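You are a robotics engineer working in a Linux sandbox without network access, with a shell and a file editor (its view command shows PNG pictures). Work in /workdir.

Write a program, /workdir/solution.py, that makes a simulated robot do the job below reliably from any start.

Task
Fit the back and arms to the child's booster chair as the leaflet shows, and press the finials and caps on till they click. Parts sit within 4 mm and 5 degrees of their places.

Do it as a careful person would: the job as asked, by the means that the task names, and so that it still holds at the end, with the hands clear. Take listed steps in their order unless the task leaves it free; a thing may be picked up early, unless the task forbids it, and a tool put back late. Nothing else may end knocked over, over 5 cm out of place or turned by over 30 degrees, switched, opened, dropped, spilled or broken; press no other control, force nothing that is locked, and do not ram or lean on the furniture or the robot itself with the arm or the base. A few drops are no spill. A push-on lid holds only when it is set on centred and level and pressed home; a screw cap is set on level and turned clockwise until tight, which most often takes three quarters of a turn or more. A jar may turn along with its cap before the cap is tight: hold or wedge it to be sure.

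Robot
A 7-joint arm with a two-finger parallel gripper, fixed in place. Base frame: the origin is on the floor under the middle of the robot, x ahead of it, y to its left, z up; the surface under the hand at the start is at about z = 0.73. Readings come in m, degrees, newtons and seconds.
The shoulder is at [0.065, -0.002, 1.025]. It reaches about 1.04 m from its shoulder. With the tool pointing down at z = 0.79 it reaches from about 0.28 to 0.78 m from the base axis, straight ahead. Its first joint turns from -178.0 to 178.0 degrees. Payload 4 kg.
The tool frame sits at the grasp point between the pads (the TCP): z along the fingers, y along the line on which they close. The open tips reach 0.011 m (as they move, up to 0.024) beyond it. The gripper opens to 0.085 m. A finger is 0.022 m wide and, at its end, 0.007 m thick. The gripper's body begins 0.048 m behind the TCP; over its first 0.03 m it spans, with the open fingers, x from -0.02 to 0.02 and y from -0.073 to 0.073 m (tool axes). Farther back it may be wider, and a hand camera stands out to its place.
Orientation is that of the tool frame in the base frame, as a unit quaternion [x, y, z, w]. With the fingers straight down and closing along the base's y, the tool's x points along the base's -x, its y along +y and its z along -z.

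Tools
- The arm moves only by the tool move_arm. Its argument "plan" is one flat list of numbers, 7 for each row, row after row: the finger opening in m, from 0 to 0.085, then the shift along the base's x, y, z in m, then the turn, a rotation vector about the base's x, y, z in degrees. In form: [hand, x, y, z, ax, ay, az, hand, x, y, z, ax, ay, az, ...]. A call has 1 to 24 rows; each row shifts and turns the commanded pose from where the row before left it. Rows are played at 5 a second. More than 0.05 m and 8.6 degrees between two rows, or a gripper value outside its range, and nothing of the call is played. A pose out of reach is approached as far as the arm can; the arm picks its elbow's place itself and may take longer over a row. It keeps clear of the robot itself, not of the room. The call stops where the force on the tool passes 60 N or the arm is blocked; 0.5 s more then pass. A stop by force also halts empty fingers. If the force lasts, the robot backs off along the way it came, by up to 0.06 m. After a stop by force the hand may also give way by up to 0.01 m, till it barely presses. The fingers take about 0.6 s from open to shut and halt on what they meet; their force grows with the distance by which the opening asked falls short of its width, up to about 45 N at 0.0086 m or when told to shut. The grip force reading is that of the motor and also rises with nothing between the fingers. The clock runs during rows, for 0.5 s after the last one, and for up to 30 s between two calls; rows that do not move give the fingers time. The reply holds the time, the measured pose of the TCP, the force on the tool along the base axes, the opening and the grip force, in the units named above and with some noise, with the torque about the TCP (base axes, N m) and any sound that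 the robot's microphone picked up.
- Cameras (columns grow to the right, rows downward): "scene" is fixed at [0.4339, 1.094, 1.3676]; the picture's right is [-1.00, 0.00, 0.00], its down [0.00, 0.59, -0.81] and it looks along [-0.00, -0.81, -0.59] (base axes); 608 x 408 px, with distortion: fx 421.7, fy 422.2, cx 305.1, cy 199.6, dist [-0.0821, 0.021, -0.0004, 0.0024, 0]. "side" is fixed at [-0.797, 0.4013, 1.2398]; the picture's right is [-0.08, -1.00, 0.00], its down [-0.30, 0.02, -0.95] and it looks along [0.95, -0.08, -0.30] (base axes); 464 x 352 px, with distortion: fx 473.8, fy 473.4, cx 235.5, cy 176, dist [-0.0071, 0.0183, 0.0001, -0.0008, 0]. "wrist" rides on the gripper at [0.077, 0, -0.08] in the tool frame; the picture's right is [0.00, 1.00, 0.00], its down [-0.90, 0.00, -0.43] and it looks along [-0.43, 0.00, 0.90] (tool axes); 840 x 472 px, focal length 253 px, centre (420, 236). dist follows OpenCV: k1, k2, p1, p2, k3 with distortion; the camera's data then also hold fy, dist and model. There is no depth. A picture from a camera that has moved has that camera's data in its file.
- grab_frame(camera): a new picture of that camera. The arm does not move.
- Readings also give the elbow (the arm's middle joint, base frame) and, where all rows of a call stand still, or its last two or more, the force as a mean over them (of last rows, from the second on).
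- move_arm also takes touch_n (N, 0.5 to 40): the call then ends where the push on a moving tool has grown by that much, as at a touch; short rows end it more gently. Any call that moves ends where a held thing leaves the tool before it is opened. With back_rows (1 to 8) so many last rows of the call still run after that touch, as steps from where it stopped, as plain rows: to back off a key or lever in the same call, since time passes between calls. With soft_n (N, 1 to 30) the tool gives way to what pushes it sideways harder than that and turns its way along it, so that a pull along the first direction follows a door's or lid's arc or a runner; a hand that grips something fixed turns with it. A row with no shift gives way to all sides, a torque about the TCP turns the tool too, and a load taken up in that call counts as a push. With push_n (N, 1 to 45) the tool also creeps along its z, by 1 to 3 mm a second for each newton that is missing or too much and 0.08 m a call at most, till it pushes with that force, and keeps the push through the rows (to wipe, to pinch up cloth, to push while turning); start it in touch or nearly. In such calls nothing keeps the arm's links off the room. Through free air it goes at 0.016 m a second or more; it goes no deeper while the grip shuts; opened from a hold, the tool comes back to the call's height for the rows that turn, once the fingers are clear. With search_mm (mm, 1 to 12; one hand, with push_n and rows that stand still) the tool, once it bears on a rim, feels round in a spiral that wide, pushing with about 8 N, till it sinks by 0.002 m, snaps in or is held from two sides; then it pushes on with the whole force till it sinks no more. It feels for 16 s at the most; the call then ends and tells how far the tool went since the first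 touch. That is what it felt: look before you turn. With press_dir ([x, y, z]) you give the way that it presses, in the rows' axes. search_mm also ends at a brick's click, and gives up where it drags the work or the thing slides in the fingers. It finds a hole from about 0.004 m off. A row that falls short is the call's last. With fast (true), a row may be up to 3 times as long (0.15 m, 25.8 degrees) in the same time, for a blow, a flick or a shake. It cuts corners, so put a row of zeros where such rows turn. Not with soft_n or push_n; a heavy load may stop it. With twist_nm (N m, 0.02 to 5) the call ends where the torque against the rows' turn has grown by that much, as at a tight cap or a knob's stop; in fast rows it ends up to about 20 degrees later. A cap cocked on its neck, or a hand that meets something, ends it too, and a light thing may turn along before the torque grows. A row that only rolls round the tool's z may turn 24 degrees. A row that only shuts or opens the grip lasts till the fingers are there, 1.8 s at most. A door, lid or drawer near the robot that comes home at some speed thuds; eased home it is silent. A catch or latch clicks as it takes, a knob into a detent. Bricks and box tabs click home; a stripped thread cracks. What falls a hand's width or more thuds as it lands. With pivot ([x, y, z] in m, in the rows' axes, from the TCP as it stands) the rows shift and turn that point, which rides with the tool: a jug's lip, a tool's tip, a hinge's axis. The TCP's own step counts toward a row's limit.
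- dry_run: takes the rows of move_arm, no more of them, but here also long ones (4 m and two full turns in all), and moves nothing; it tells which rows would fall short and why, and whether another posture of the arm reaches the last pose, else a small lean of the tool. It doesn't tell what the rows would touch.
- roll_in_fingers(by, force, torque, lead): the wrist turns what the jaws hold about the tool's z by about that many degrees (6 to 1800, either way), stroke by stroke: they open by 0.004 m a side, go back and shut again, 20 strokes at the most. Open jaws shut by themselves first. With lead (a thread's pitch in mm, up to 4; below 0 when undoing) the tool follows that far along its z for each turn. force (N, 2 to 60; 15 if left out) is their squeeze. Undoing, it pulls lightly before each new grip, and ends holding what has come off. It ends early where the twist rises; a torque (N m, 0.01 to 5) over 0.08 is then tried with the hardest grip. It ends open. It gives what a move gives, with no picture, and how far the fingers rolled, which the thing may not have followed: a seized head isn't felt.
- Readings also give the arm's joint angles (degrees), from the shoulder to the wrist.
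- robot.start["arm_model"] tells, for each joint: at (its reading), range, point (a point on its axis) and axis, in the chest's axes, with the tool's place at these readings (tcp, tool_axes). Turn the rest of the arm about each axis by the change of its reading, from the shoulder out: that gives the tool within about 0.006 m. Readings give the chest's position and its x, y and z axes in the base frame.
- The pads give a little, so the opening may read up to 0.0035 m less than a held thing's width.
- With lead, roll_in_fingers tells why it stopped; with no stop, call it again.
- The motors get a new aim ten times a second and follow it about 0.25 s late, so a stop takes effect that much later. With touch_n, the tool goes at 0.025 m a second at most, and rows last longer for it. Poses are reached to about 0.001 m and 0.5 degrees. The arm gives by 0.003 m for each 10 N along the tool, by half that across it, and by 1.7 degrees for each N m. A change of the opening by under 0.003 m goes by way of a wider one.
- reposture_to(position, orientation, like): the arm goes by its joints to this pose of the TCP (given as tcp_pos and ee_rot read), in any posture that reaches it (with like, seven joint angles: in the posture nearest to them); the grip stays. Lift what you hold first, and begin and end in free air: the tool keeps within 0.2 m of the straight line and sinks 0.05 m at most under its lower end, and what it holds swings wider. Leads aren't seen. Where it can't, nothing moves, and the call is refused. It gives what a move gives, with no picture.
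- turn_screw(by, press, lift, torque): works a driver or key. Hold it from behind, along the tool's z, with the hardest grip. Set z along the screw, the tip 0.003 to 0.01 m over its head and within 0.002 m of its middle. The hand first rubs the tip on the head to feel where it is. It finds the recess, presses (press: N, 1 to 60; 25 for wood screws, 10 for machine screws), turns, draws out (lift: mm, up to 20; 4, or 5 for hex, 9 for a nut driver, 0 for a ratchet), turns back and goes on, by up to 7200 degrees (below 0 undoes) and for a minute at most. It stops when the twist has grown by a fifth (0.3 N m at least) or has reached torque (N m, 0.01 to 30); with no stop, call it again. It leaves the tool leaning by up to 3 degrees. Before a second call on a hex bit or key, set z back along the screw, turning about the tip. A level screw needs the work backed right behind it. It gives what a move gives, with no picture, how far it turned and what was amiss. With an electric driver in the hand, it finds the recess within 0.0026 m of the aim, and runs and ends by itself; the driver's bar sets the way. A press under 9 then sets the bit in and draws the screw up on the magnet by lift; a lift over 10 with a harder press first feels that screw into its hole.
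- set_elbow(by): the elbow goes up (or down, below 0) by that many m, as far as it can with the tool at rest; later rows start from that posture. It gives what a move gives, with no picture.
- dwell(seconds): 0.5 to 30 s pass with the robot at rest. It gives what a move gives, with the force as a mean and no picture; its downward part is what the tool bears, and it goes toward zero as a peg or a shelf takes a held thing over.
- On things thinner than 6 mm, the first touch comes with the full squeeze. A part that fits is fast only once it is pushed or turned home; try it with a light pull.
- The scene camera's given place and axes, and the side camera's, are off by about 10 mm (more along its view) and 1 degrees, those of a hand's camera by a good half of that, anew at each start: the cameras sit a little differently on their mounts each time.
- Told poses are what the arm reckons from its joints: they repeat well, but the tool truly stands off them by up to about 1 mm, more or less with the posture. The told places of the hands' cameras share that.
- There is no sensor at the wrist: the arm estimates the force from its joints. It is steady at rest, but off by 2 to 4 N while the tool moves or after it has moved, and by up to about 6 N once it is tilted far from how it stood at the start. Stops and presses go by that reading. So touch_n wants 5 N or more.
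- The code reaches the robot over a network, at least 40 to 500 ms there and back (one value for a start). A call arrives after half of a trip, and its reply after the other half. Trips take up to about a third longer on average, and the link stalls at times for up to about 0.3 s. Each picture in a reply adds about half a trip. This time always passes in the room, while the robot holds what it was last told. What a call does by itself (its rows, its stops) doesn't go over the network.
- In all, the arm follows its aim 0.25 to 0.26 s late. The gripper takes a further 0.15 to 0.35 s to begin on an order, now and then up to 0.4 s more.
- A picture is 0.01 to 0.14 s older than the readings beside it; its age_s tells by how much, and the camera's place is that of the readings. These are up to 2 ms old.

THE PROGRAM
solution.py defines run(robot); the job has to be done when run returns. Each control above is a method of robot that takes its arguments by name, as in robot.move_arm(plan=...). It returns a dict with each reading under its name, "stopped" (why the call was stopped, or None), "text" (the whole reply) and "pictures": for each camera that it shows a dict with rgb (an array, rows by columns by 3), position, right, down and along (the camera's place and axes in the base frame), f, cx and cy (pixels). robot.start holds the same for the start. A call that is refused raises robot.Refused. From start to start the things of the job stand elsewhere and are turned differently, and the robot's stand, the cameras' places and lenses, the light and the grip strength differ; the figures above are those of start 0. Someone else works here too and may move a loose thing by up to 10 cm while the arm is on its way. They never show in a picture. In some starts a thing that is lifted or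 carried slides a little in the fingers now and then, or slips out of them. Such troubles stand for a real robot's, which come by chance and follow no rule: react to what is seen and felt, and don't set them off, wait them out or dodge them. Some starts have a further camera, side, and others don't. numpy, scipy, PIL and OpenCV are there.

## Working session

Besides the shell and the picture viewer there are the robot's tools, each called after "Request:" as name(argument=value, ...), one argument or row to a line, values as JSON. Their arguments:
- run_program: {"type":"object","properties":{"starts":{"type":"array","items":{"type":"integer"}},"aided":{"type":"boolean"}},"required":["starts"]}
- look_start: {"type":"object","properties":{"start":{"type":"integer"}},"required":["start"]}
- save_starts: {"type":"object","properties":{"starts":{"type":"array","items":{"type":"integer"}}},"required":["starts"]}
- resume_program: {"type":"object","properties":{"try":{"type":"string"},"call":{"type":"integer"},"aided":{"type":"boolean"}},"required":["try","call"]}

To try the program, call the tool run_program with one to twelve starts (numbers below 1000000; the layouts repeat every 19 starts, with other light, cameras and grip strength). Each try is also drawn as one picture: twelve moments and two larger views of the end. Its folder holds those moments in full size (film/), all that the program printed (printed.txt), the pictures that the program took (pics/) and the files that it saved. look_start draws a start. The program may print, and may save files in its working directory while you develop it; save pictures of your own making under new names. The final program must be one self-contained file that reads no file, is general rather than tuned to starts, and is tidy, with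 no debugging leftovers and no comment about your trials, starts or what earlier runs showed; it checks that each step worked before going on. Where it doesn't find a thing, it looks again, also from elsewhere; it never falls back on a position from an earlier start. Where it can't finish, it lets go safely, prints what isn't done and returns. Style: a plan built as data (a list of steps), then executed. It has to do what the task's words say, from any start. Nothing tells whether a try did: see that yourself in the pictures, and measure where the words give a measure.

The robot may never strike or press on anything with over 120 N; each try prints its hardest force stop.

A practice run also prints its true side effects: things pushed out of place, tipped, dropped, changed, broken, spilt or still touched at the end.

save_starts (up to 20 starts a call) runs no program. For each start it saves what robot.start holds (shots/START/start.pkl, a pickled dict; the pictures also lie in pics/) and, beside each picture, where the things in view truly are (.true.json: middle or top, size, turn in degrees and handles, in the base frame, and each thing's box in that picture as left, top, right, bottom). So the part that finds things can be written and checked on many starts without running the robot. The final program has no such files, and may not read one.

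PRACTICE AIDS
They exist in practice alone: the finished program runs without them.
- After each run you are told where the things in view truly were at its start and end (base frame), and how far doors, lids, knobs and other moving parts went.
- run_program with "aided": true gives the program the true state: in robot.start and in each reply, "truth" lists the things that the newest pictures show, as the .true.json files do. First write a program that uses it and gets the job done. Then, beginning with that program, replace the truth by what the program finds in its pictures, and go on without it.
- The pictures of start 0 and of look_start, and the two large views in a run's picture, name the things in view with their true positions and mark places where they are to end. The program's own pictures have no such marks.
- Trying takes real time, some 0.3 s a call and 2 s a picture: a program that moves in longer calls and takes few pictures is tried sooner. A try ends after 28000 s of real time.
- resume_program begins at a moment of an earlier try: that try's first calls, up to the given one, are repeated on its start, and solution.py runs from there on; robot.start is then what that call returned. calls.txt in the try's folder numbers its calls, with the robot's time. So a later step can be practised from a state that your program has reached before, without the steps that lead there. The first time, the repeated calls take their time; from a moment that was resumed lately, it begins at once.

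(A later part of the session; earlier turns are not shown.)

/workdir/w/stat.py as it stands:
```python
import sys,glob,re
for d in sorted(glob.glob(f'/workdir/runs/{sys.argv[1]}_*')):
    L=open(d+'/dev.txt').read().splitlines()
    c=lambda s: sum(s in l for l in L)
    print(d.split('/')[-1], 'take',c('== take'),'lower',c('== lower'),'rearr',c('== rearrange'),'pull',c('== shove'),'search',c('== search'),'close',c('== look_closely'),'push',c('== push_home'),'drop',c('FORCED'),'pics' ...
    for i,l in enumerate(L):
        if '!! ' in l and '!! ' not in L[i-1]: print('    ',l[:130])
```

Request:
run_program(
  starts=[213,214,215,216,217,218,219,220,221,222],
  aided=true,
)

```text
start 213: the program ran to its end; ended at 491 s after 223 calls; force stops 0; side effects: none; picture: runs/044_start213/film.png
truly, at the start (base frame, m): booster chair seat middle [0.411, 0.411, 0.759], turned -45.0 degrees; chair back post middle [0.652, 0.309, 0.844], turned -47.0 degrees; chair back post middle [0.62, 0.345, 0.844], turned -47.0 degrees; chair arm post middle [0.505, 0.174, 0.795], turned -47.0 degrees; chair arm post middle [0.473, 0.209, 0.795], turned -47.0 degrees; chair spindle middle [0.616, 0.275, 0.826], turned -47.0 degrees; chair spindle middle [0.583, 0.311, 0.826], turned -47.0 degrees; chair spindle middle [0.579, 0.241, 0.826], turned -47.0 degrees; chair spindle middle [0.546, 0.277, 0.826], turned -47.0 degrees; chair spindle middle [0.542, 0.208, 0.826], turned -47.0 degrees; chair armrest middle [0.565, 0.491, 0.736], turned -134.0 degrees; chair armrest middle [0.355, 0.65, 0.736], turned -75.0 degrees; red crest rail middle [0.667, 0.235, 0.747], turned 39.0 degrees; red chair finial middle [0.234, 0.36, 0.741], turned 40.0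 degrees; red chair finial middle [0.285, 0.526, 0.741], turned -48.0 degrees; dark armrest cap middle [0.263, 0.304, 0.738], turned 91.0 degrees
truly, at the end (base frame, m): booster chair seat middle [0.411, 0.411, 0.759], turned -45.0 degrees; chair back post middle [0.552, 0.399, 0.864], turned -30.0 degrees; chair back post middle [0.4, 0.552, 0.864], turned -18.0 degrees; chair arm post middle [0.505, 0.174, 0.795], turned -47.0 degrees; chair arm post middle [0.168, 0.478, 0.741], turned -80.0 degrees; chair spindle middle [0.616, 0.275, 0.826], turned -47.0 degrees; chair spindle middle [0.583, 0.311, 0.826], turned -47.0 degrees; chair spindle middle [0.579, 0.241, 0.826], turned -47.0 degrees; chair spindle middle [0.546, 0.277, 0.826], turned -47.0 degrees; chair spindle middle [0.542, 0.208, 0.826], turned -47.0 degrees; chair armrest middle [0.565, 0.491, 0.736], turned -134.0 degrees; chair armrest middle [0.355, 0.65, 0.736], turned -75.0 degrees; red crest rail middle [0.667, 0.235, 0.747], turned 39.0 degrees; red chair finial middle [0.234, 0.36, 0.741], turned 40.0 degrees; red chair finial middle [0.271, 0.548, 0.741], turned -74.0 degrees; dark armrest cap middle [0.263, 0.304, 0.738], turned 91.0 degrees
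Trying to fit the arm post at -108 mm: the part slipped out of the fingers.
Trying to fit the arm post at -108 mm: the arm post does not go into its place.
Trying to fit the arm post at -108 mm: the seat is not where it was.
Trying to fit the arm post at -108 mm: the seat is not where it was.
GAVE UP at step 5 491.3

start 214: the program ran to its end; ended at 680 s after 431 calls; force stops 0; side effects: none; picture: runs/044_start214/film.png
truly, at the start (base frame, m): booster chair seat middle [0.459, 0.592, 0.759], turned -124.0 degrees; chair back post middle [0.633, 0.449, 0.844], turned -42.0 degrees; chair back post middle [0.598, 0.481, 0.844], turned -42.0 degrees; chair arm post middle [0.5, 0.299, 0.795], turned -42.0 degrees; chair arm post middle [0.464, 0.331, 0.795], turned -42.0 degrees; chair spindle middle [0.6, 0.411, 0.826], turned -42.0 degrees; chair spindle middle [0.564, 0.443, 0.826], turned -42.0 degrees; chair spindle middle [0.567, 0.374, 0.826], turned -42.0 degrees; chair spindle middle [0.531, 0.406, 0.826], turned -42.0 degrees; chair spindle middle [0.533, 0.337, 0.826], turned -42.0 degrees; chair armrest middle [0.148, 0.675, 0.736], turned 77.0 degrees; chair armrest middle [0.305, 0.774, 0.736], turned -62.0 degrees; red crest rail middle [0.685, 0.383, 0.747], turned -144.0 degrees; red chair finial middle [0.283, 0.444, 0.741], turned -151.0 degrees; red chair finial middle [0.404, 0.297, 0.741], turned 108.0 degrees; dark armrest cap middle [0.232, 0.488, 0.738], turned -164.0 degrees
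truly, at the end (base frame, m): booster chair seat middle [0.368, 0.455, 0.759], turned -124.0 degrees; chair back post middle [0.385, 0.314, 0.864], turned -35.0 degrees; chair back post middle [0.505, 0.494, 0.864], turned -35.0 degrees; chair arm post middle [0.38, 0.577, 0.815], turned -20.0 degrees; chair arm post middle [0.26, 0.397, 0.815], turned -20.0 degrees; chair spindle middle [0.405, 0.344, 0.846], turned -168.0 degrees; chair spindle middle [0.485, 0.464, 0.846], turned -34.0 degrees; chair spindle middle [0.465, 0.434, 0.846], turned -33.0 degrees; chair spindle middle [0.425, 0.374, 0.846], turned -49.0 degrees; chair spindle middle [0.445, 0.404, 0.846], turned -34.0 degrees; chair armrest middle [0.437, 0.54, 0.857], turned -124.0 degrees; chair armrest middle [0.317, 0.36, 0.857], turned -124.0 degrees; red crest rail middle [0.445, 0.404, 0.943], turned -124.0 degrees; red chair finial middle [0.386, 0.314, 0.971], turned -174.0 degrees; red chair finial middle [0.505, 0.494, 0.971], turned 88.0 degrees; dark armrest cap middle [0.38, 0.577, 0.872], turned -170.0 degrees
Trying to fit the crest rail at 0 mm: the crest rail has moved along its length.
finished 680.3

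start 215: the program ran to its end; ended at 766 s after 444 calls; force stops 0; side effects: none; picture: runs/044_start215/film.png
truly, at the start (base frame, m): booster chair seat middle [0.472, 0.514, 0.759], turned -137.0 degrees; chair back post middle [0.635, 0.344, 0.844], turned -53.0 degrees; chair back post middle [0.606, 0.382, 0.844], turned -53.0 degrees; chair arm post middle [0.476, 0.223, 0.795], turned -53.0 degrees; chair arm post middle [0.447, 0.261, 0.795], turned -53.0 degrees; chair spindle middle [0.596, 0.314, 0.826], turned -53.0 degrees; chair spindle middle [0.566, 0.352, 0.826], turned -53.0 degrees; chair spindle middle [0.556, 0.284, 0.826], turned -53.0 degrees; chair spindle middle [0.527, 0.322, 0.826], turned -53.0 degrees; chair spindle middle [0.516, 0.253, 0.826], turned -53.0 degrees; chair armrest middle [0.447, 0.769, 0.736], turned -42.0 degrees; chair armrest middle [0.325, 0.73, 0.736], turned -41.0 degrees; red crest rail middle [0.661, 0.239, 0.747], turned -135.0 degrees; red chair finial middle [0.337, 0.358, 0.741], turned -47.0 degrees; red chair finial middle [0.161, 0.53, 0.741], turned 78.0 degrees; dark armrest cap middle [0.213, 0.483, 0.738], turned 17.0 degrees
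truly, at the end (base frame, m): booster chair seat middle [0.389, 0.442, 0.759], turned -136.0 degrees; chair back post middle [0.375, 0.301, 0.864], turned -31.0 degrees; chair back post middle [0.531, 0.451, 0.864], turned -32.0 degrees; chair arm post middle [0.271, 0.409, 0.815], turned -16.0 degrees; chair arm post middle [0.426, 0.559, 0.815], turned -31.0 degrees; chair spindle middle [0.479, 0.401, 0.846], turned -46.0 degrees; chair spindle middle [0.427, 0.351, 0.846], turned -76.0 degrees; chair spindle middle [0.401, 0.326, 0.846], turned -76.0 degrees; chair spindle middle [0.505, 0.426, 0.846], turned -61.0 degrees; chair spindle middle [0.453, 0.376, 0.846], turned -31.0 degrees; chair armrest middle [0.318, 0.36, 0.857], turned -136.0 degrees; chair armrest middle [0.474, 0.51, 0.857], turned -136.0 degrees; red crest rail middle [0.453, 0.376, 0.943], turned -136.0 degrees; red chair finial middle [0.531, 0.451, 0.971], turned -63.0 degrees; red chair finial middle [0.375, 0.301, 0.971], turned 33.0 degrees; dark armrest cap middle [0.271, 0.409, 0.872], turned 0.0 degrees
Trying to fit the armrest at 108 mm: the part slipped out of the fingers.
Trying to fit the armrest at 108 mm: the part slipped out of the fingers.
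finished 765.8

start 216: the program ran to its end; ended at 635 s after 367 calls; force stops 0; side effects: none; picture: runs/044_start216/film.png
truly, at the start (base frame, m): booster chair seat middle [0.711, 0.098, 0.759], turned -91.0 degrees; chair back post middle [0.785, -0.119, 0.844], turned -74.0 degrees; chair back post middle [0.771, -0.073, 0.844], turned -74.0 degrees; chair arm post middle [0.593, -0.175, 0.795], turned -74.0 degrees; chair arm post middle [0.579, -0.129, 0.795], turned -74.0 degrees; chair spindle middle [0.737, -0.133, 0.826], turned -74.0 degrees; chair spindle middle [0.723, -0.087, 0.826], turned -74.0 degrees; chair spindle middle [0.689, -0.147, 0.826], turned -74.0 degrees; chair spindle middle [0.675, -0.101, 0.826], turned -74.0 degrees; chair spindle middle [0.641, -0.161, 0.826], turned -74.0 degrees; chair armrest middle [0.777, 0.274, 0.736], turned -82.0 degrees; chair armrest middle [0.698, 0.355, 0.736], turned -83.0 degrees; red crest rail middle [0.649, -0.241, 0.747], turned -6.0 degrees; red chair finial middle [0.546, 0.075, 0.741], turned -172.0 degrees; red chair finial middle [0.513, 0.266, 0.741], turned -114.0 degrees; dark armrest cap middle [0.495, -0.042, 0.738], turned 122.0 degrees
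truly, at the end (base frame, m): booster chair seat middle [0.618, 0.107, 0.759], turned -91.0 degrees; chair back post middle [0.708, -0.002, 0.864], turned -59.0 degrees; chair back post middle [0.711, 0.214, 0.864], turned -59.0 degrees; chair arm post middle [0.561, 0.216, 0.815], turned -16.0 degrees; chair arm post middle [0.558, 0.0, 0.815], turned -60.0 degrees; chair spindle middle [0.708, 0.034, 0.846], turned -135.0 degrees; chair spindle middle [0.711, 0.177, 0.846], turned 14.0 degrees; chair spindle middle [0.71, 0.106, 0.846], turned -45.0 degrees; chair spindle middle [0.71, 0.141, 0.846], turned -105.0 degrees; chair spindle middle [0.709, 0.07, 0.846], turned -1.0 degrees; chair armrest middle [0.626, -0.001, 0.857], turned -91.0 degrees; chair armrest middle [0.629, 0.215, 0.857], turned -91.0 degrees; red crest rail middle [0.71, 0.106, 0.943], turned 89.0 degrees; red chair finial middle [0.708, -0.002, 0.971], turned -173.0 degrees; red chair finial middle [0.711, 0.214, 0.971], turned -129.0 degrees; dark armrest cap middle [0.558, 0.0, 0.872], turned -163.0 degrees
finished 634.3

start 217: the program ran to its end; ended at 582 s after 367 calls; force stops 0; side effects: none; picture: runs/044_start217/film.png
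truly, at the start (base frame, m): booster chair seat middle [0.374, 0.442, 0.759], turned -45.0 degrees; chair back post middle [0.623, 0.361, 0.844], turned -44.0 degrees; chair back post middle [0.589, 0.395, 0.844], turned -44.0 degrees; chair arm post middle [0.483, 0.218, 0.795], turned -44.0 degrees; chair arm post middle [0.449, 0.252, 0.795], turned -44.0 degrees; chair spindle middle [0.588, 0.326, 0.826], turned -44.0 degrees; chair spindle middle [0.554, 0.359, 0.826], turned -44.0 degrees; chair spindle middle [0.553, 0.29, 0.826], turned -44.0 degrees; chair spindle middle [0.519, 0.323, 0.826], turned -44.0 degrees; chair spindle middle [0.518, 0.254, 0.826], turned -44.0 degrees; chair armrest middle [0.537, 0.533, 0.736], turned -147.0 degrees; chair armrest middle [0.343, 0.746, 0.736], turned -47.0 degrees; red crest rail middle [0.611, 0.24, 0.747], turned 33.0 degrees; red chair finial middle [0.13, 0.545, 0.741], turned 91.0 degrees; red chair finial middle [0.177, 0.37, 0.741], turned 151.0 degrees; dark armrest cap middle [0.212, 0.537, 0.738], turned 18.0 degrees
truly, at the end (base frame, m): booster chair seat middle [0.374, 0.442, 0.759], turned -45.0 degrees; chair back post middle [0.516, 0.43, 0.864], turned -34.0 degrees; chair back post middle [0.364, 0.584, 0.864], turned -20.0 degrees; chair arm post middle [0.409, 0.325, 0.815], turned -31.0 degrees; chair arm post middle [0.257, 0.478, 0.815], turned 0.0 degrees; chair spindle middle [0.389, 0.558, 0.846], turned -75.0 degrees; chair spindle middle [0.491, 0.456, 0.846], turned 28.0 degrees; chair spindle middle [0.44, 0.507, 0.846], turned -16.0 degrees; chair spindle middle [0.415, 0.532, 0.846], turned 29.0 degrees; chair spindle middle [0.465, 0.481, 0.846], turned 29.0 degrees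; chair armrest middle [0.457, 0.372, 0.857], turned -45.0 degrees; chair armrest middle [0.305, 0.526, 0.857], turned -45.0 degrees; red crest rail middle [0.44, 0.507, 0.943], turned 135.0 degrees; red chair finial middle [0.364, 0.584, 0.971], turned 75.0 degrees; red chair finial middle [0.516, 0.43, 0.971], turned 103.0 degrees; dark armrest cap middle [0.409, 0.325, 0.872], turned -42.0 degrees
finished 581.7

start 218: the program ran to its end; ended at 628 s after 391 calls; force stops 0; side effects: none; picture: runs/044_start218/film.png
truly, at the start (base frame, m): booster chair seat middle [0.415, 0.397, 0.759], turned -43.0 degrees; chair back post middle [0.627, 0.268, 0.844], turned -45.0 degrees; chair back post middle [0.594, 0.302, 0.844], turned -45.0 degrees; chair arm post middle [0.485, 0.127, 0.795], turned -45.0 degrees; chair arm post middle [0.451, 0.162, 0.795], turned -45.0 degrees; chair spindle middle [0.592, 0.233, 0.826], turned -45.0 degrees; chair spindle middle [0.558, 0.267, 0.826], turned -45.0 degrees; chair spindle middle [0.556, 0.198, 0.826], turned -45.0 degrees; chair spindle middle [0.522, 0.232, 0.826], turned -45.0 degrees; chair spindle middle [0.521, 0.162, 0.826], turned -45.0 degrees; chair armrest middle [0.376, 0.621, 0.736], turned -54.0 degrees; chair armrest middle [0.238, 0.607, 0.736], turned -47.0 degrees; red crest rail middle [0.712, 0.219, 0.747], turned 41.0 degrees; red chair finial middle [0.122, 0.454, 0.741], turned 143.0 degrees; red chair finial middle [0.596, 0.463, 0.741], turned -124.0 degrees; dark armrest cap middle [0.211, 0.485, 0.738], turned 87.0 degrees
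truly, at the end (base frame, m): booster chair seat middle [0.415, 0.397, 0.759], turned -43.0 degrees; chair back post middle [0.557, 0.391, 0.864], turned -44.0 degrees; chair back post middle [0.4, 0.538, 0.864], turned -12.0 degrees; chair arm post middle [0.455, 0.281, 0.815], turned -28.0 degrees; chair arm post middle [0.297, 0.429, 0.815], turned 3.0 degrees; chair spindle middle [0.426, 0.513, 0.846], turned -88.0 degrees; chair spindle middle [0.478, 0.464, 0.846], turned -28.0 degrees; chair spindle middle [0.531, 0.415, 0.846], turned 47.0 degrees; chair spindle middle [0.452, 0.489, 0.846], turned 31.0 degrees; chair spindle middle [0.505, 0.44, 0.846], turned -74.0 degrees; chair armrest middle [0.343, 0.478, 0.857], turned -43.0 degrees; chair armrest middle [0.501, 0.331, 0.857], turned -43.0 degrees; red crest rail middle [0.478, 0.465, 0.943], turned 137.0 degrees; red chair finial middle [0.4, 0.538, 0.971], turned 132.0 degrees; red chair finial middle [0.557, 0.391, 0.971], turned -109.0 degrees; dark armrest cap middle [0.297, 0.429, 0.872], turned 73.0 degrees
Trying to fit the armrest at -108 mm: the armrest is not between the fingers.
finished 628.0

start 219: the program ran to its end; ended at 721 s after 403 calls; force stops 0; side effects: none; picture: runs/044_start219/film.png
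truly, at the start (base frame, m): booster chair seat middle [0.404, 0.454, 0.759], turned -43.0 degrees; chair back post middle [0.601, 0.31, 0.844], turned -47.0 degrees; chair back post middle [0.568, 0.345, 0.844], turned -47.0 degrees; chair arm post middle [0.455, 0.173, 0.795], turned -47.0 degrees; chair arm post middle [0.422, 0.208, 0.795], turned -47.0 degrees; chair spindle middle [0.564, 0.276, 0.826], turned -47.0 degrees; chair spindle middle [0.531, 0.311, 0.826], turned -47.0 degrees; chair spindle middle [0.528, 0.241, 0.826], turned -47.0 degrees; chair spindle middle [0.495, 0.276, 0.826], turned -47.0 degrees; chair spindle middle [0.492, 0.207, 0.826], turned -47.0 degrees; chair armrest middle [0.325, 0.621, 0.736], turned -43.0 degrees; chair armrest middle [0.124, 0.577, 0.736], turned 111.0 degrees; red crest rail middle [0.596, 0.193, 0.747], turned -134.0 degrees; red chair finial middle [0.191, 0.388, 0.741], turned -158.0 degrees; red chair finial middle [0.437, 0.658, 0.741], turned -84.0 degrees; dark armrest cap middle [0.195, 0.496, 0.738], turned 85.0 degrees
truly, at the end (base frame, m): booster chair seat middle [0.404, 0.454, 0.759], turned -43.0 degrees; chair back post middle [0.546, 0.449, 0.864], turned -28.0 degrees; chair back post middle [0.387, 0.595, 0.864], turned -12.0 degrees; chair arm post middle [0.444, 0.338, 0.815], turned -28.0 degrees; chair arm post middle [0.285, 0.485, 0.815], turned -12.0 degrees; chair spindle middle [0.519, 0.473, 0.846], turned 33.0 degrees; chair spindle middle [0.413, 0.571, 0.846], turned 47.0 degrees; chair spindle middle [0.44, 0.546, 0.846], turned -73.0 degrees; chair spindle middle [0.466, 0.522, 0.846], turned -29.0 degrees; chair spindle middle [0.493, 0.497, 0.846], turned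 17.0 degrees; chair armrest middle [0.49, 0.388, 0.857], turned -43.0 degrees; chair armrest middle [0.331, 0.535, 0.857], turned -43.0 degrees; red crest rail middle [0.466, 0.522, 0.943], turned 137.0 degrees; red chair finial middle [0.546, 0.449, 0.971], turned -125.0 degrees; red chair finial middle [0.387, 0.595, 0.971], turned -19.0 degrees; dark armrest cap middle [0.444, 0.338, 0.872], turned 12.0 degrees
Trying to fit the armrest at -108 mm: the part slipped out of the fingers.
finished 720.6

start 220: the program ran to its end; ended at 837 s after 418 calls; force stops 0; side effects: none; picture: runs/044_start220/film.png
truly, at the start (base frame, m): booster chair seat middle [0.308, 0.466, 0.759], turned -45.0 degrees; chair back post middle [0.589, 0.356, 0.844], turned -48.0 degrees; chair back post middle [0.557, 0.392, 0.844], turned -48.0 degrees; chair arm post middle [0.441, 0.222, 0.795], turned -48.0 degrees; chair arm post middle [0.409, 0.258, 0.795], turned -48.0 degrees; chair spindle middle [0.552, 0.323, 0.826], turned -48.0 degrees; chair spindle middle [0.52, 0.358, 0.826], turned -48.0 degrees; chair spindle middle [0.515, 0.289, 0.826], turned -48.0 degrees; chair spindle middle [0.483, 0.325, 0.826], turned -48.0 degrees; chair spindle middle [0.478, 0.256, 0.826], turned -48.0 degrees; chair armrest middle [0.302, 0.696, 0.736], turned -42.0 degrees; chair armrest middle [0.223, 0.732, 0.736], turned -42.0 degrees; red crest rail middle [0.544, 0.552, 0.747], turned -25.0 degrees; red chair finial middle [0.142, 0.583, 0.741], turned 173.0 degrees; red chair finial middle [0.362, 0.619, 0.741], turned 161.0 degrees; dark armrest cap middle [0.179, 0.365, 0.738], turned -118.0 degrees
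truly, at the end (base frame, m): booster chair seat middle [0.308, 0.466, 0.759], turned -45.0 degrees; chair back post middle [0.449, 0.455, 0.864], turned -30.0 degrees; chair back post middle [0.297, 0.608, 0.864], turned 0.0 degrees; chair arm post middle [0.191, 0.501, 0.815], turned 0.0 degrees; chair arm post middle [0.343, 0.349, 0.815], turned -46.0 degrees; chair spindle middle [0.322, 0.582, 0.846], turned -90.0 degrees; chair spindle middle [0.424, 0.48, 0.846], turned 15.0 degrees; chair spindle middle [0.373, 0.531, 0.846], turned -15.0 degrees; chair spindle middle [0.348, 0.557, 0.846], turned 16.0 degrees; chair spindle middle [0.399, 0.506, 0.846], turned 30.0 degrees; chair armrest middle [0.239, 0.55, 0.857], turned -45.0 degrees; chair armrest middle [0.391, 0.397, 0.857], turned -45.0 degrees; red crest rail middle [0.373, 0.532, 0.943], turned 135.0 degrees; red chair finial middle [0.297, 0.608, 0.971], turned -143.0 degrees; red chair finial middle [0.45, 0.455, 0.971], turned -139.0 degrees; dark armrest cap middle [0.191, 0.501, 0.872], turned -58.0 degrees
Trying to fit the cap at -108 mm: the cap is not where it was.
finished 835.9

start 221: the program ran to its end; ended at 748 s after 412 calls; force stops 0; side effects: none; picture: runs/044_start221/film.png
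truly, at the start (base frame, m): booster chair seat middle [0.431, 0.424, 0.759], turned -121.0 degrees; chair back post middle [0.662, 0.314, 0.844], turned -44.0 degrees; chair back post middle [0.627, 0.347, 0.844], turned -44.0 degrees; chair arm post middle [0.523, 0.17, 0.795], turned -44.0 degrees; chair arm post middle [0.488, 0.203, 0.795], turned -44.0 degrees; chair spindle middle [0.627, 0.278, 0.826], turned -44.0 degrees; chair spindle middle [0.593, 0.311, 0.826], turned -44.0 degrees; chair spindle middle [0.592, 0.242, 0.826], turned -44.0 degrees; chair spindle middle [0.558, 0.275, 0.826], turned -44.0 degrees; chair spindle middle [0.558, 0.206, 0.826], turned -44.0 degrees; chair armrest middle [0.656, 0.509, 0.736], turned -122.0 degrees; chair armrest middle [0.384, 0.662, 0.736], turned 151.0 degrees; red crest rail middle [0.689, 0.253, 0.747], turned -141.0 degrees; red chair finial middle [0.189, 0.517, 0.741], turned -54.0 degrees; red chair finial middle [0.203, 0.443, 0.741], turned -40.0 degrees; dark armrest cap middle [0.358, 0.237, 0.738], turned 51.0 degrees
truly, at the end (base frame, m): booster chair seat middle [0.401, 0.374, 0.759], turned -120.0 degrees; chair back post middle [0.425, 0.234, 0.864], turned -45.0 degrees; chair back post middle [0.535, 0.42, 0.864], turned -31.0 degrees; chair arm post middle [0.296, 0.31, 0.815], turned 1.0 degrees; chair arm post middle [0.405, 0.496, 0.815], turned -17.0 degrees; chair spindle middle [0.48, 0.327, 0.846], turned -31.0 degrees; chair spindle middle [0.498, 0.358, 0.846], turned -30.0 degrees; chair spindle middle [0.462, 0.296, 0.846], turned -46.0 degrees; chair spindle middle [0.516, 0.389, 0.846], turned -30.0 degrees; chair spindle middle [0.443, 0.265, 0.846], turned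 -31.0 degrees; chair armrest middle [0.464, 0.462, 0.857], turned -120.0 degrees; chair armrest middle [0.355, 0.276, 0.857], turned -120.0 degrees; red crest rail middle [0.48, 0.327, 0.943], turned -120.0 degrees; red chair finial middle [0.535, 0.42, 0.971], turned -86.0 degrees; red chair finial middle [0.425, 0.234, 0.971], turned -84.0 degrees; dark armrest cap middle [0.405, 0.496, 0.872], turned 50.0 degrees
Trying to fit the crest rail at 0 mm: the crest rail has moved along its length.
finished 747.7

start 222: the program ran to its end; ended at 662 s after 380 calls; force stops 0; side effects: none; picture: runs/044_start222/film.png
truly, at the start (base frame, m): booster chair seat middle [0.535, 0.451, 0.759], turned 47.0 degrees; chair back post middle [0.637, 0.234, 0.844], turned -48.0 degrees; chair back post middle [0.605, 0.27, 0.844], turned -48.0 degrees; chair arm post middle [0.488, 0.1, 0.795], turned -48.0 degrees; chair arm post middle [0.456, 0.136, 0.795], turned -48.0 degrees; chair spindle middle [0.599, 0.2, 0.826], turned -48.0 degrees; chair spindle middle [0.567, 0.236, 0.826], turned -48.0 degrees; chair spindle middle [0.562, 0.167, 0.826], turned -48.0 degrees; chair spindle middle [0.53, 0.203, 0.826], turned -48.0 degrees; chair spindle middle [0.525, 0.134, 0.826], turned -48.0 degrees; chair armrest middle [0.465, 0.631, 0.736], turned 136.0 degrees; chair armrest middle [0.389, 0.668, 0.736], turned -36.0 degrees; red crest rail middle [0.753, 0.187, 0.747], turned 52.0 degrees; red chair finial middle [0.594, 0.079, 0.741], turned 140.0 degrees; red chair finial middle [0.327, 0.329, 0.741], turned -106.0 degrees; dark armrest cap middle [0.647, 0.326, 0.738], turned 67.0 degrees
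truly, at the end (base frame, m): booster chair seat middle [0.452, 0.366, 0.759], turned 47.0 degrees; chair back post middle [0.459, 0.507, 0.864], turned -29.0 degrees; chair back post middle [0.311, 0.35, 0.864], turned -13.0 degrees; chair arm post middle [0.42, 0.247, 0.815], turned -26.0 degrees; chair arm post middle [0.568, 0.405, 0.815], turned -28.0 degrees; chair spindle middle [0.434, 0.481, 0.846], turned 2.0 degrees; chair spindle middle [0.385, 0.429, 0.846], turned -28.0 degrees; chair spindle middle [0.335, 0.376, 0.846], turned 18.0 degrees; chair spindle middle [0.36, 0.402, 0.846], turned 1.0 degrees; chair spindle middle [0.409, 0.455, 0.846], turned 2.0 degrees; chair armrest middle [0.519, 0.451, 0.857], turned 47.0 degrees; chair armrest middle [0.37, 0.294, 0.857], turned 47.0 degrees; red crest rail middle [0.385, 0.429, 0.943], turned -133.0 degrees; red chair finial middle [0.458, 0.507, 0.971], turned -174.0 degrees; red chair finial middle [0.311, 0.35, 0.971], turned -88.0 degrees; dark armrest cap middle [0.568, 0.404, 0.872], turned 84.0 degrees
finished 662.1
```

```bash
cd /workdir; python3 w/stat.py 044; grep -n "== fit arm post" runs/044_start213/dev.txt | head; awk '/== fit arm post/{f=1} f' runs/044_start213/dev.txt | cut -c1-190 | head -120
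```

```text
044_start213 take 6 lower 5 rearr 0 pull 0 search 3 close 1 push 0 drop 0 pics 90 | [223 491.3]
     [ 59 122.4] !!  set_down the part slipped out of the fingers
     [167 365.9] !!  lower the arm post does not go into its place
     [202 438.5] !!  lower the seat is not where it was
     [217 471.9] !!  lower the seat is not where it was
044_start214 take 20 lower 16 rearr 3 pull 2 search 3 close 1 push 0 drop 0 pics 141 | [431 680.3]
     [310 492.4] !!  take the crest rail has moved along its length
044_start215 take 22 lower 16 rearr 5 pull 1 search 3 close 2 push 0 drop 0 pics 146 | [444 765.8]
     [186 342.2] !!  take the part slipped out of the fingers
     [211 384.2] !!  take the part slipped out of the fingers
044_start216 take 19 lower 16 rearr 3 pull 1 search 1 close 0 push 0 drop 0 pics 118 | [367 634.3]
044_start217 take 16 lower 16 rearr 0 pull 0 search 0 close 0 push 0 drop 0 pics 130 | [367 581.7]
044_start218 take 18 lower 16 rearr 2 pull 1 search 2 close 1 push 0 drop 0 pics 135 | [391 628.0]
     [ 91 157.3] !!  take the armrest is not between the fingers
044_start219 take 19 lower 16 rearr 2 pull 0 search 1 close 1 push 0 drop 0 pics 134 | [403 720.6]
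     [100 193.4] !!  take the part slipped out of the fingers
044_start220 take 18 lower 16 rearr 1 pull 0 search 1 close 1 push 0 drop 0 pics 143 | [418 835.9]
     [337 689.4] !!  take the cap is not where it was
044_start221 take 18 lower 16 rearr 3 pull 2 search 3 close 1 push 0 drop 0 pics 141 | [412 747.7]
     [302 544.6] !!  take the crest rail has moved along its length
044_start222 take 18 lower 16 rearr 2 pull 1 search 1 close 0 push 0 drop 0 pics 124 | [380 662.1]
```

View /workdir/runs/044_start213/film.png

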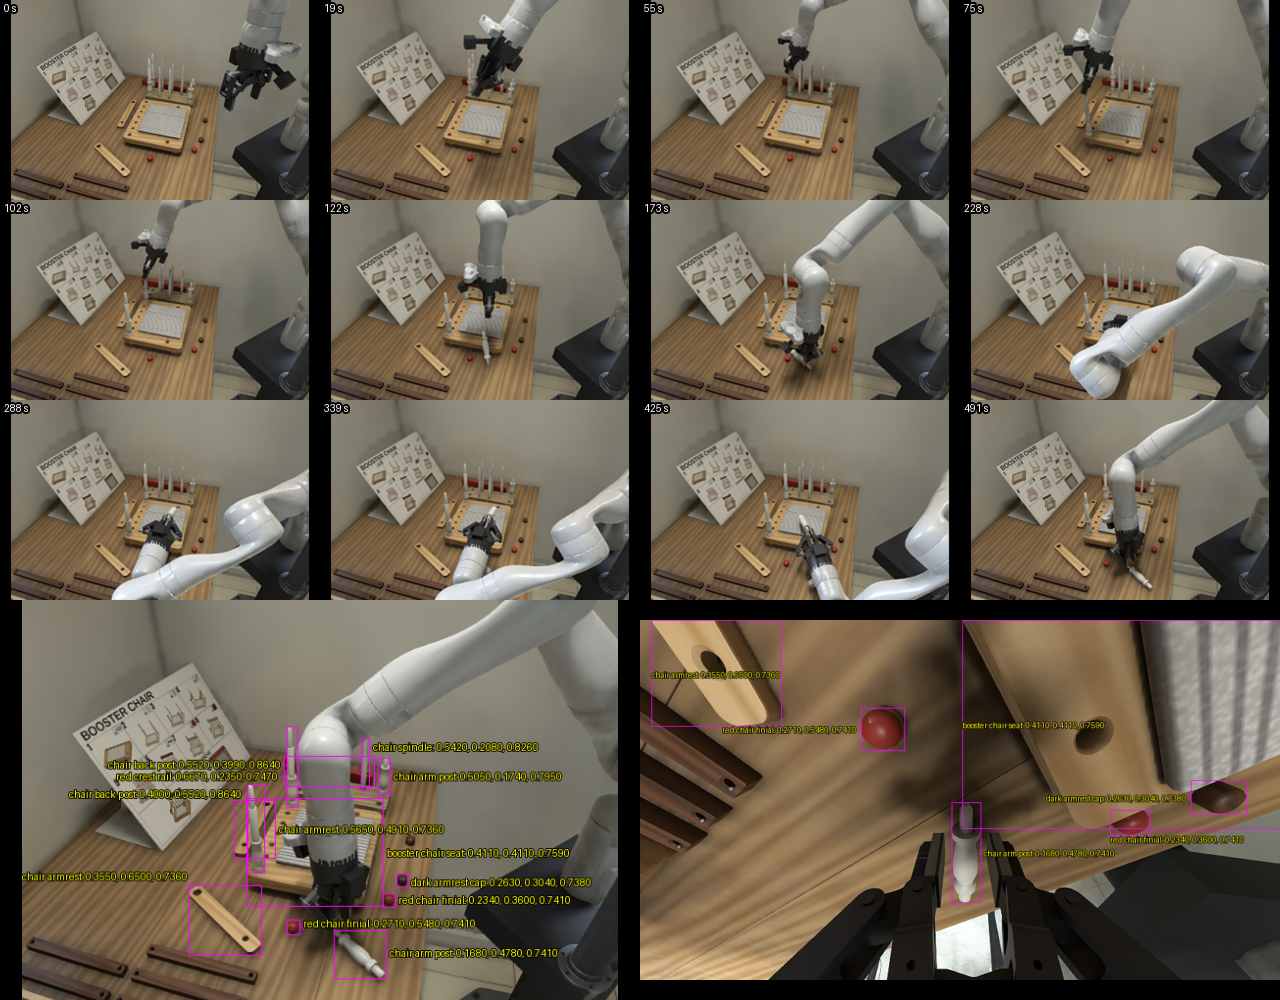

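```bash
cd /workdir; awk '/^\[ 59/{f=1} f' runs/044_start213/dev.txt | grep -v "PIC" | cut -c1-200 | head -110
```

```text
[ 59 122.4]   move 10  [0.5043 0.9218] [62 -2  0  0] F [-0.1, -0.3, 0.2] T [-0.01, 0.09, 0.1] gap 0.0 elb -40
[ 59 122.4] !!  set_down the part slipped out of the fingers
[ 59 122.4] !!  fit the part slipped out of the fingers
[ 59 122.4] == recover (state 20)
[ 60 123.8]   move 1  [0.5044 0.9221] [62 -2  0  0] F [0.2, -0.2, -0.6] T [0.01, 0.14, 0.04] gap 18.0 elb -40
[ 61 125.8]   move 5  [0.504 1.012] [62 -2  0  0] F [1.3, 0.1, -0.8] T [-0.01, 0.13, 0.08] gap 18.0 elb -36
[ 61 125.8] == search (state 21)
[ 62 128.0]   move 7  [0.4101 1.0801] [29  0 15  0] F [1.9, 0.7, 0.0] T [-0.28, 0.41, 0.1] gap 0.0 elb -7
[ 64 130.9]   move 4  [0.549  1.0815] [32  0 30  0] F [0.7, -0.8, 0.5] T [0.14, 0.1, 0.14] gap 0.0 elb -11
[ 66 133.8]   move 8  [0.5502 1.0784] [69  0 30  0] F [1.9, -0.2, 0.3] T [0.07, 0.24, 0.22] gap 0.0 elb -29
[ 68 136.6]   move 4  [0.4108 1.0795] [71  0 15  0] F [0.1, -0.1, 0.2] T [0.02, 0.15, 0.01] gap 0.0 elb -13
[ 70 140.5]   move 12  [0.5993 1.0498] [ 49 -70   0   0] F [-0.4, -0.1, 0.9] T [-0.1, -0.06, 0.1] gap 0.0 elb -6
[ 71 140.5]     find_rack True
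[ 71 140.5]     find_fallen arm post [0.268 0.495 0.743] lean 91 None TRUE e1 t90
[ 71 140.5] == look_closely (state 22) arm post
[ 72 163.5]   move 8  [0.4829 0.8021] [  75 -128    0    0] F [0.6, 0.3, 0.0] T [-0.12, 0.19, 0.02] gap 0.0 elb 12
[ 74 168.6]   move 19  [0.424  0.8018] [74 24  0  0] F [-0.4, 0.9, 0.5] T [-0.2, 0.1, 0.09] gap 0.0 elb -108
[ 76 170.9]   set_ 0 {'by': 0.15} [0.4238 0.8019] [74 24  0  0] F [0.9, -0.2, 0.8] T [-0.01, 0.19, 0.02] gap 0.0 elb -58 out of reach, approached as far as the arm can: row 1
[ 77 173.1]   move 3  [0.5196 0.8021] [72 25  0  0] F [0.8, -0.6, 0.5] T [0.01, 0.22, 0.12] gap 0.0 elb -62
[ 79 176.2]   move 8  [0.5689 0.802 ] [ 71 -34   0   0] F [0.4, -1.8, -0.6] T [0.28, 0.2, 0.1] gap 0.0 elb -14
[ 81 178.4]   move 4  [0.5308 0.8202] [ 68 -61   0   0] F [0.6, -0.5, 0.0] T [-0.02, 0.23, 0.08] gap 0.0 elb 9
[ 83 180.5]   move 4  [0.5051 0.8209] [ 70 -92   0   0] F [1.7, 1.2, 1.1] T [-0.34, 0.38, 0.05] gap 0.0 elb 32
[ 84 180.5]     find_fallen arm post [0.268 0.495 0.742] lean 91 None TRUE e1 t90
[ 84 180.5] == fit (state 23) arm post 
[ 84 180.5] == take (state 24) cost 6.1 arm post 0 None
[ 85 201.5]   move 5  [0.5058 0.8234] [ 72 -67  26   0] F [0.4, -0.6, 1.3] T [-0.01, 0.13, 0.19] gap 24.8 elb 76
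[ 86 202.9]   set_ 0 {'by': 0.15} [0.5058 0.8231] [ 72 -68  26   0] F [0.6, -0.4, 0.1] T [0.06, 0.12, 0.06] gap 24.8 elb 55 out of reach, approached as far as the arm can: row 1
[ 87 203.9]   move 1  [0.5067 0.8232] [ 73 -62  31   0] F [1.9, 0.5, 0.8] T [0.0, 0.28, -0.01] gap 24.8 elb 73
[ 88 203.9]     fit arm post 1 sup 0.88 ends 0.32 n 118 [ 0.   0.   0.7  0.2  0.  -0. ] lean 90.8
[ 89 205.4]   move 1  [0.5048 0.8192] [ 73 -62  31   0] F [0.8, -0.2, 1.9] T [-0.04, 0.14, 0.11] gap 24.8 elb 72
[ 90 208.8]   move 13 {'touch_n': 9.0} [0.5054 0.758 ] [ 73 -62  31   0] F [0.6, -0.7, 1.9] T [0.03, 0.25, 0.1] gap 24.8 elb 90
[ 91 210.2]   move 1  [0.5053 0.7583] [ 73 -62  31   0] F [0.5, -1.0, 2.1] T [0.07, 0.25, 0.11] gap 10.1 elb 90
[ 92 211.7]   move 3  [0.505  0.7985] [ 73 -62  31   0] F [-0.5, -0.4, -0.9] T [0.09, 0.08, 0.12] gap 10.1 elb 75
[ 92 211.7] == set_down (state 25) cost 6.1 arm post 0 seat
[ 93 213.9]   set_ 0 {'by': 0.15} [0.5051 0.7985] [ 73 -62  31   0] F [0.6, 0.1, 0.4] T [-0.05, 0.17, -0.04] gap 10.1 elb 50 out of reach, approached as far as the arm can: row 1
[ 94 219.5]   move 24  [0.5088 0.9276] [ 65  57 -50   0] F [-0.3, -0.1, -0.2] T [-0.16, 0.0, 0.19] gap 10.1 elb -43
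[ 95 221.1]   move 4  [0.5092 0.9169] [ 64  71 -60   0] F [0.6, 0.4, 0.6] T [-0.02, 0.11, -0.07] gap 10.1 elb -24
[ 95 221.1] == lower (state 26) seat 
[ 96 221.1]     fit chair 1 sup 0.61 ends 0.47 n 819 [-0.4  0.4  0.1 -0.   0.1 -0.1] lean 0.1
[ 96 221.1]     held arm post sup 0.31 ends 0.43 n 120 pads [ 0.  -0.2 -0. ] origin [ 0.4  2.  -0.7] [-0.8  0.5  1. ] lean 1.4 z 0.8171
[ 96 221.1]        true-held [-12.2  -1.4  14.7] tilt 21
[ 97 224.1]   move 7 {'touch_n': 9.0} [0.5062 0.9058] [ 64  71 -60   0] F [0.6, -0.5, 0.7] T [-0.06, 0.15, 0.21] gap 10.1 elb -25
[ 98 224.1]     fit chair 1 sup 0.60 ends 0.47 n 788 [ 0.1 -0.2  0.1  0.  -0.   0. ] lean 0.0
[ 98 224.1]     held arm post sup 0.43 ends 0.52 n 122 pads [-0.3  0.5  0.1] origin [  6.1   0.1 -11.5] [ 0.1  8.2 -0.2] lean 8.8 z 0.8064
[ 98 224.1]        true-held [-15.3  -1.4  21.7] tilt 22
[ 99 228.1]   move 18 {'touch_n': 9.0} [0.5094 0.8916] [ 64  70 -69  -1] F [-0.6, 0.2, -0.2] T [-0.12, -0.07, 0.14] gap 10.1 elb -7 stopped in row 13: TOUCH; the commanded pose now lies on the row's l
[100 228.1]     fit chair 1 sup 0.52 ends 0.43 n 774 [-0.2  0.3  0.5  0.1 -0.   0.1] lean 0.1
[100 228.1]     held arm post sup 0.39 ends 0.33 n 106 pads [0.7 1.3 0.1] origin [ 2.  -3.4 -2.9] [ 1.4  2.  -2.6] lean 3.5 z 0.7932
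[100 228.1]        true-held [-18.9   0.3  23.4] tilt 32
[101 231.0]   move 6 {'touch_n': 15.0} [0.5078 0.904 ] [ 64  70 -71   2] F [0.0, -1.6, -0.9] T [-0.08, -0.11, 0.17] gap 10.1 elb 5
[102 231.0]     fit chair 1 sup 0.52 ends 0.40 n 751 [-0.3 -0.2  0.1  0.   0.1 -0.1] lean 0.1
[102 231.0]     held arm post sup 0.32 ends 0.45 n 121 pads [-0.3 -0.7 -0.1] origin [-1.7  1.9  3. ] [-0.8 -2.1  1.4] lean 2.9 z 0.8068
[102 231.0]        true-held [-16.6  -0.8  21.6] tilt 34
[103 234.6]   move 15 {'touch_n': 9.0} [0.5091 0.8909] [ 64  70 -68   0] F [0.2, -1.1, 0.3] T [-0.01, 0.07, 0.12] gap 10.1 elb 2 stopped in row 10: TOUCH; the commanded pose now lies on the row's line
[104 234.6]     fit chair 1 sup 0.50 ends 0.41 n 773 [ 0.2 -0.   0.4  0.1 -0.   0.1] lean 0.1
[104 234.6]     held arm post sup 0.33 ends 0.25 n 105 pads [-0.2 -0.5 -0.1] origin [-1.9  0.8  3.4] [-0.4 -2.4  0.7] lean 2.5 z 0.7933
[104 234.6]        true-held [-16.8  -1.3  20.7] tilt 34
[105 237.2]   move 6 {'touch_n': 15.0} [0.5078 0.9036] [ 64  71 -66  -1] F [0.6, 0.3, 0.1] T [-0.03, 0.18, 0.05] gap 10.1 elb 0
[106 237.2]     fit chair 1 sup 0.56 ends 0.47 n 797 [-0.1 -0.2  0.1 -0.   0.1 -0.2] lean 0.1
[106 237.2]     held arm post sup 0.40 ends 0.42 n 123 pads [ 1.2 -0.2  0.2] origin [  6.1   1.  -11.2] [-0.3  7.7  0.7] lean 7.8 z 0.8042
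[106 237.2]        true-held [-21.3  -1.5  27.2] tilt 32
[107 242.1]   move 17 {'touch_n': 9.0} [0.5109 0.8676] [ 64  70 -74  -1] F [0.8, -0.1, 1.1] T [-0.08, -0.05, 0.1] gap 9.7 elb 15
[108 242.1]     fit chair 1 sup 0.31 ends 0.34 n 721 [ 0.1 -0.1  0.3 -0.  -0.  -0. ] lean 0.0
[108 242.1]     held arm post sup 0.41 ends 0.42 n 69 pads [-2.3  0.2 -0.1] origin [ 0.1 -0.2 -7.9] [ 0.1  5.  -0.2] lean 5.2 z 0.7719
[108 242.1]        true-held [-29.1  -1.6  36.9] tilt 51
[109 245.7]   move 9 {'touch_n': 9.0} [0.5093 0.8514] [ 65  70 -79  -1] F [0.1, -0.2, 2.5] T [0.05, 0.17, 0.04] gap 9.7 elb 17
[110 245.7]     fit chair 1 sup 0.25 ends 0.33 n 615 [-0.5 -0.4  0.3  0.  -0.  -0. ] lean 0.0
[110 245.7]     held arm post sup 0.46 ends 0.39 n 54 pads [0.1 0.2 0.1] origin [ 0.2 -0.3 -0.4] [ 0.   0.3 -0.3] lean 0.4 z 0.7570
[110 245.7]        true-held [-33.1  -1.9  37.8] tilt 61
[111 250.3]   move 14 {'touch_n': 15.0} [0.5099 0.8999] [ 64  70 -79  -1] F [-0.7, -0.5, -1.2] T [-0.02, 0.03, 0.22] gap 9.7 elb 29
[112 250.3]     fit chair 1 sup 0.47 ends 0.38 n 711 [ 1.7  1.5  1.  -0.1 -0.1  0.2] lean 0.1
[112 250.3]     held arm post sup 0.35 ends 0.47 n 111 pads [-0.9 -0.1 -0.1] origin [ 0.7 -0.3 -7.6] [ 0.1  4.7 -0.2] lean 5.0 z 0.8062
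[112 250.3]        true-held [-33.3  -0.7  43.5] tilt 61
[113 255.0]   move 16 {'touch_n': 9.0} [0.5092 0.8625] [ 64  70 -84  -1] F [0.2, -1.2, 0.8] T [0.03, 0.12, 0.17] gap 9.7 elb 37
[114 255.0]     fit chair 1 sup 0.26 ends 0.42 n 623 [-1.5 -1.1  0.3  0.  -0.  -0.1] lean 0.0
[114 255.0]     held arm post sup 0.44 ends 0.38 n 73 pads [-1.4  0.7  0.1] origin [-0.7 -0.1 -5.4] [ 0.   3.5 -0.5] lean 3.3 z 0.7715
[114 255.0]        true-held [-32.5  -1.6  44.7] tilt 66
[115 258.3]   move 8 {'touch_n': 9.0} [0.5086 0.8463] [ 64  70 -87   0] F [0.6, 0.7, 1.1] T [0.11, 0.13, -0.05] gap 9.7 elb 36
[116 258.3]     fit chair 1 sup 0.23 ends 0.36 n 606 [ 0.3 -0.   1.3  0.  -0.1  0. ] lean 0.1
[116 258.3]     held arm post sup 0.41 ends 0.48 n 54 pads [ 1.4 -0.6 -0. ] origin [1.3 0.2 0.5] [ 0.  -0.3  0.5] lean 0.8 z 0.7549
[116 258.3]        true-held [-33.5  -2.2  44.8] tilt 69
[117 263.1]   move 15 {'touch_n': 15.0} [0.5077 0.8983] [ 64  70 -87   0] F [0.2, 0.9, -1.3] T [-0.2, 0.0, -0.11] gap 9.7 elb 41
[118 263.1]     fit chair 1 sup 0.41 ends 0.37 n 662 [ 0.8  1.1  0.9 -0.  -0.1  0. ] lean 0.1
[118 263.1]     held arm post sup 0.32 ends 0.44 n 113 pads [-0.2  0.7  0.1] origin [-0.  -1.5 -1.5] [ 0.   1.  -1.4] lean 1.1 z 0.8070
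[118 263.1]        true-held [-32.7  -0.6  46.6] tilt 69
[119 267.6]   move 15 {'touch_n': 9.0} [0.5088 0.8619] [ 64  70 -87   0] F [-0.2, -0.4, 1.2] T [0.08, 0.05, 0.15] gap 9.7 elb 37
[120 267.6]     fit chair 1 sup 0.27 ends 0.41 n 625 [-1.5 -1.7  0.1 -0.   0.  -0. ] lean 0.0
[120 267.6]     held arm post sup 0.40 ends 0.48 n 73 pads [ 0.2 -0.8 -0.1] origin [0.  1.7 1.3] [-0.  -0.9  1.6] lean 0.9 z 0.7705
[120 267.6]        true-held [-34.   -2.3  44.4] tilt 69
[121 270.9]   move 8 {'touch_n': 9.0} [0.5052 0.8474] [ 65  69 -87   0] F [0.8, 0.0, 0.0] T [-0.04, 0.11, -0.01] gap 9.7 elb 36
[122 270.9]     fit chair 1 sup 0.30 ends 0.38 n 605 [ 1.1  1.   1.8  0.1 -0.2 -0. ] lean 0.2
[122 270.9]     held arm post sup 0.42 ends 0.45 n 54 pads [-0.2  0.1 -0. ] origin [-0.2  0.4 -0. ] [-0.  -0.   0.2] lean 1.0 z 0.7562
[122 270.9]        true-held [-33.3  -1.1  45.3] tilt 69
[123 275.4]   move 14 {'touch_n': 15.0} [0.5085 0.8974] [ 64  70 -87   0] F [1.8, -1.6, -0.4] T [0.07, 0.03, 0.06] gap 9.7 elb 44
[124 275.4]     fit chair 1 sup 0.42 ends 0.38 n 664 [ 0.2  0.5  0.8  0.  -0.1  0. ] lean 0.1
[124 275.4]     held arm post sup 0.33 ends 0.50 n 114 pads [-0.1  0.1  0.2] origin [-0.1 -0.3 -0.5] [ 0.   0.4 -0.2] lean 0.9 z 0.8063
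[124 275.4]        true-held [-33.3  -0.7  45.8] tilt 69
[125 279.7]   move 14 {'touch_n': 9.0} [0.5096 0.8617] [ 64  70 -87   0] F [-0.3, -1.2, 0.3] T [0.08, 0.03, 0.32] gap 9.7 elb 40
[126 279.7]     fit chair 1 sup 0.27 ends 0.42 n 627 [-1.1 -1.6  0.1 -0.   0.  -0.1] lean 0.0
[126 279.7]     held arm post sup 0.42 ends 0.45 n 70 pads [ 0.1 -0.3 -0.1] origin [-0.1 -0.3  1.3] [ 0.  -0.9 -0.1] lean 1.0 z 0.7706
[126 279.7]        true-held [-33.7  -2.1  44.4] tilt 69
[127 283.0]   move 8 {'touch_n': 9.0} [0.5099 0.8477] [ 65  70 -87   0] F [1.2, -1.3, 0.8] T [0.11, 0.03, 0.09] gap 9.7 elb 41
[128 283.0]     fit chair 1 sup 0.28 ends 0.42 n 613 [ 0.6  1.2  1.4  0.1 -0.1 -0.2] lean 0.1
[128 283.0]     held arm post sup 0.42 ends 0.48 n 56 pads [0.9 0.2 0.1] origin [ 1.  -0.  -0.5] [-0.   0.3 -0.1] lean 0.7 z 0.7557
[128 283.0]        true-held [-32.9  -1.6  45.5] tilt 69
[129 287.5]   move 14 {'touch_n': 15.0} [0.5093 0.899 ] [ 64  70 -87   0] F [0.4, -0.1, 0.0] T [-0.09, 0.0, 0.03] gap 9.7 elb 47
[130 287.5]     fit chair 1 sup 0.42 ends 0.36 n 653 [ 1.1  0.8  1.1 -0.1 -0.2  0.4] lean 0.2
[130 287.5]     held arm post sup 0.32 ends 0.45 n 116 pads [-0.2  0.6 -0.2] origin [-0.1 -0.5 -1.2] [ 0.   0.7 -0.7] lean 0.4 z 0.8071
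[130 287.5]        true-held [-33.5  -0.7  47.3] tilt 69
[131 291.8]   move 14 {'touch_n': 9.0} [0.5101 0.8623] [ 64  70 -87   0] F [1.3, -0.6, -0.4] T [-0.16, 0.0, 0.01] gap 9.7 elb 42
```

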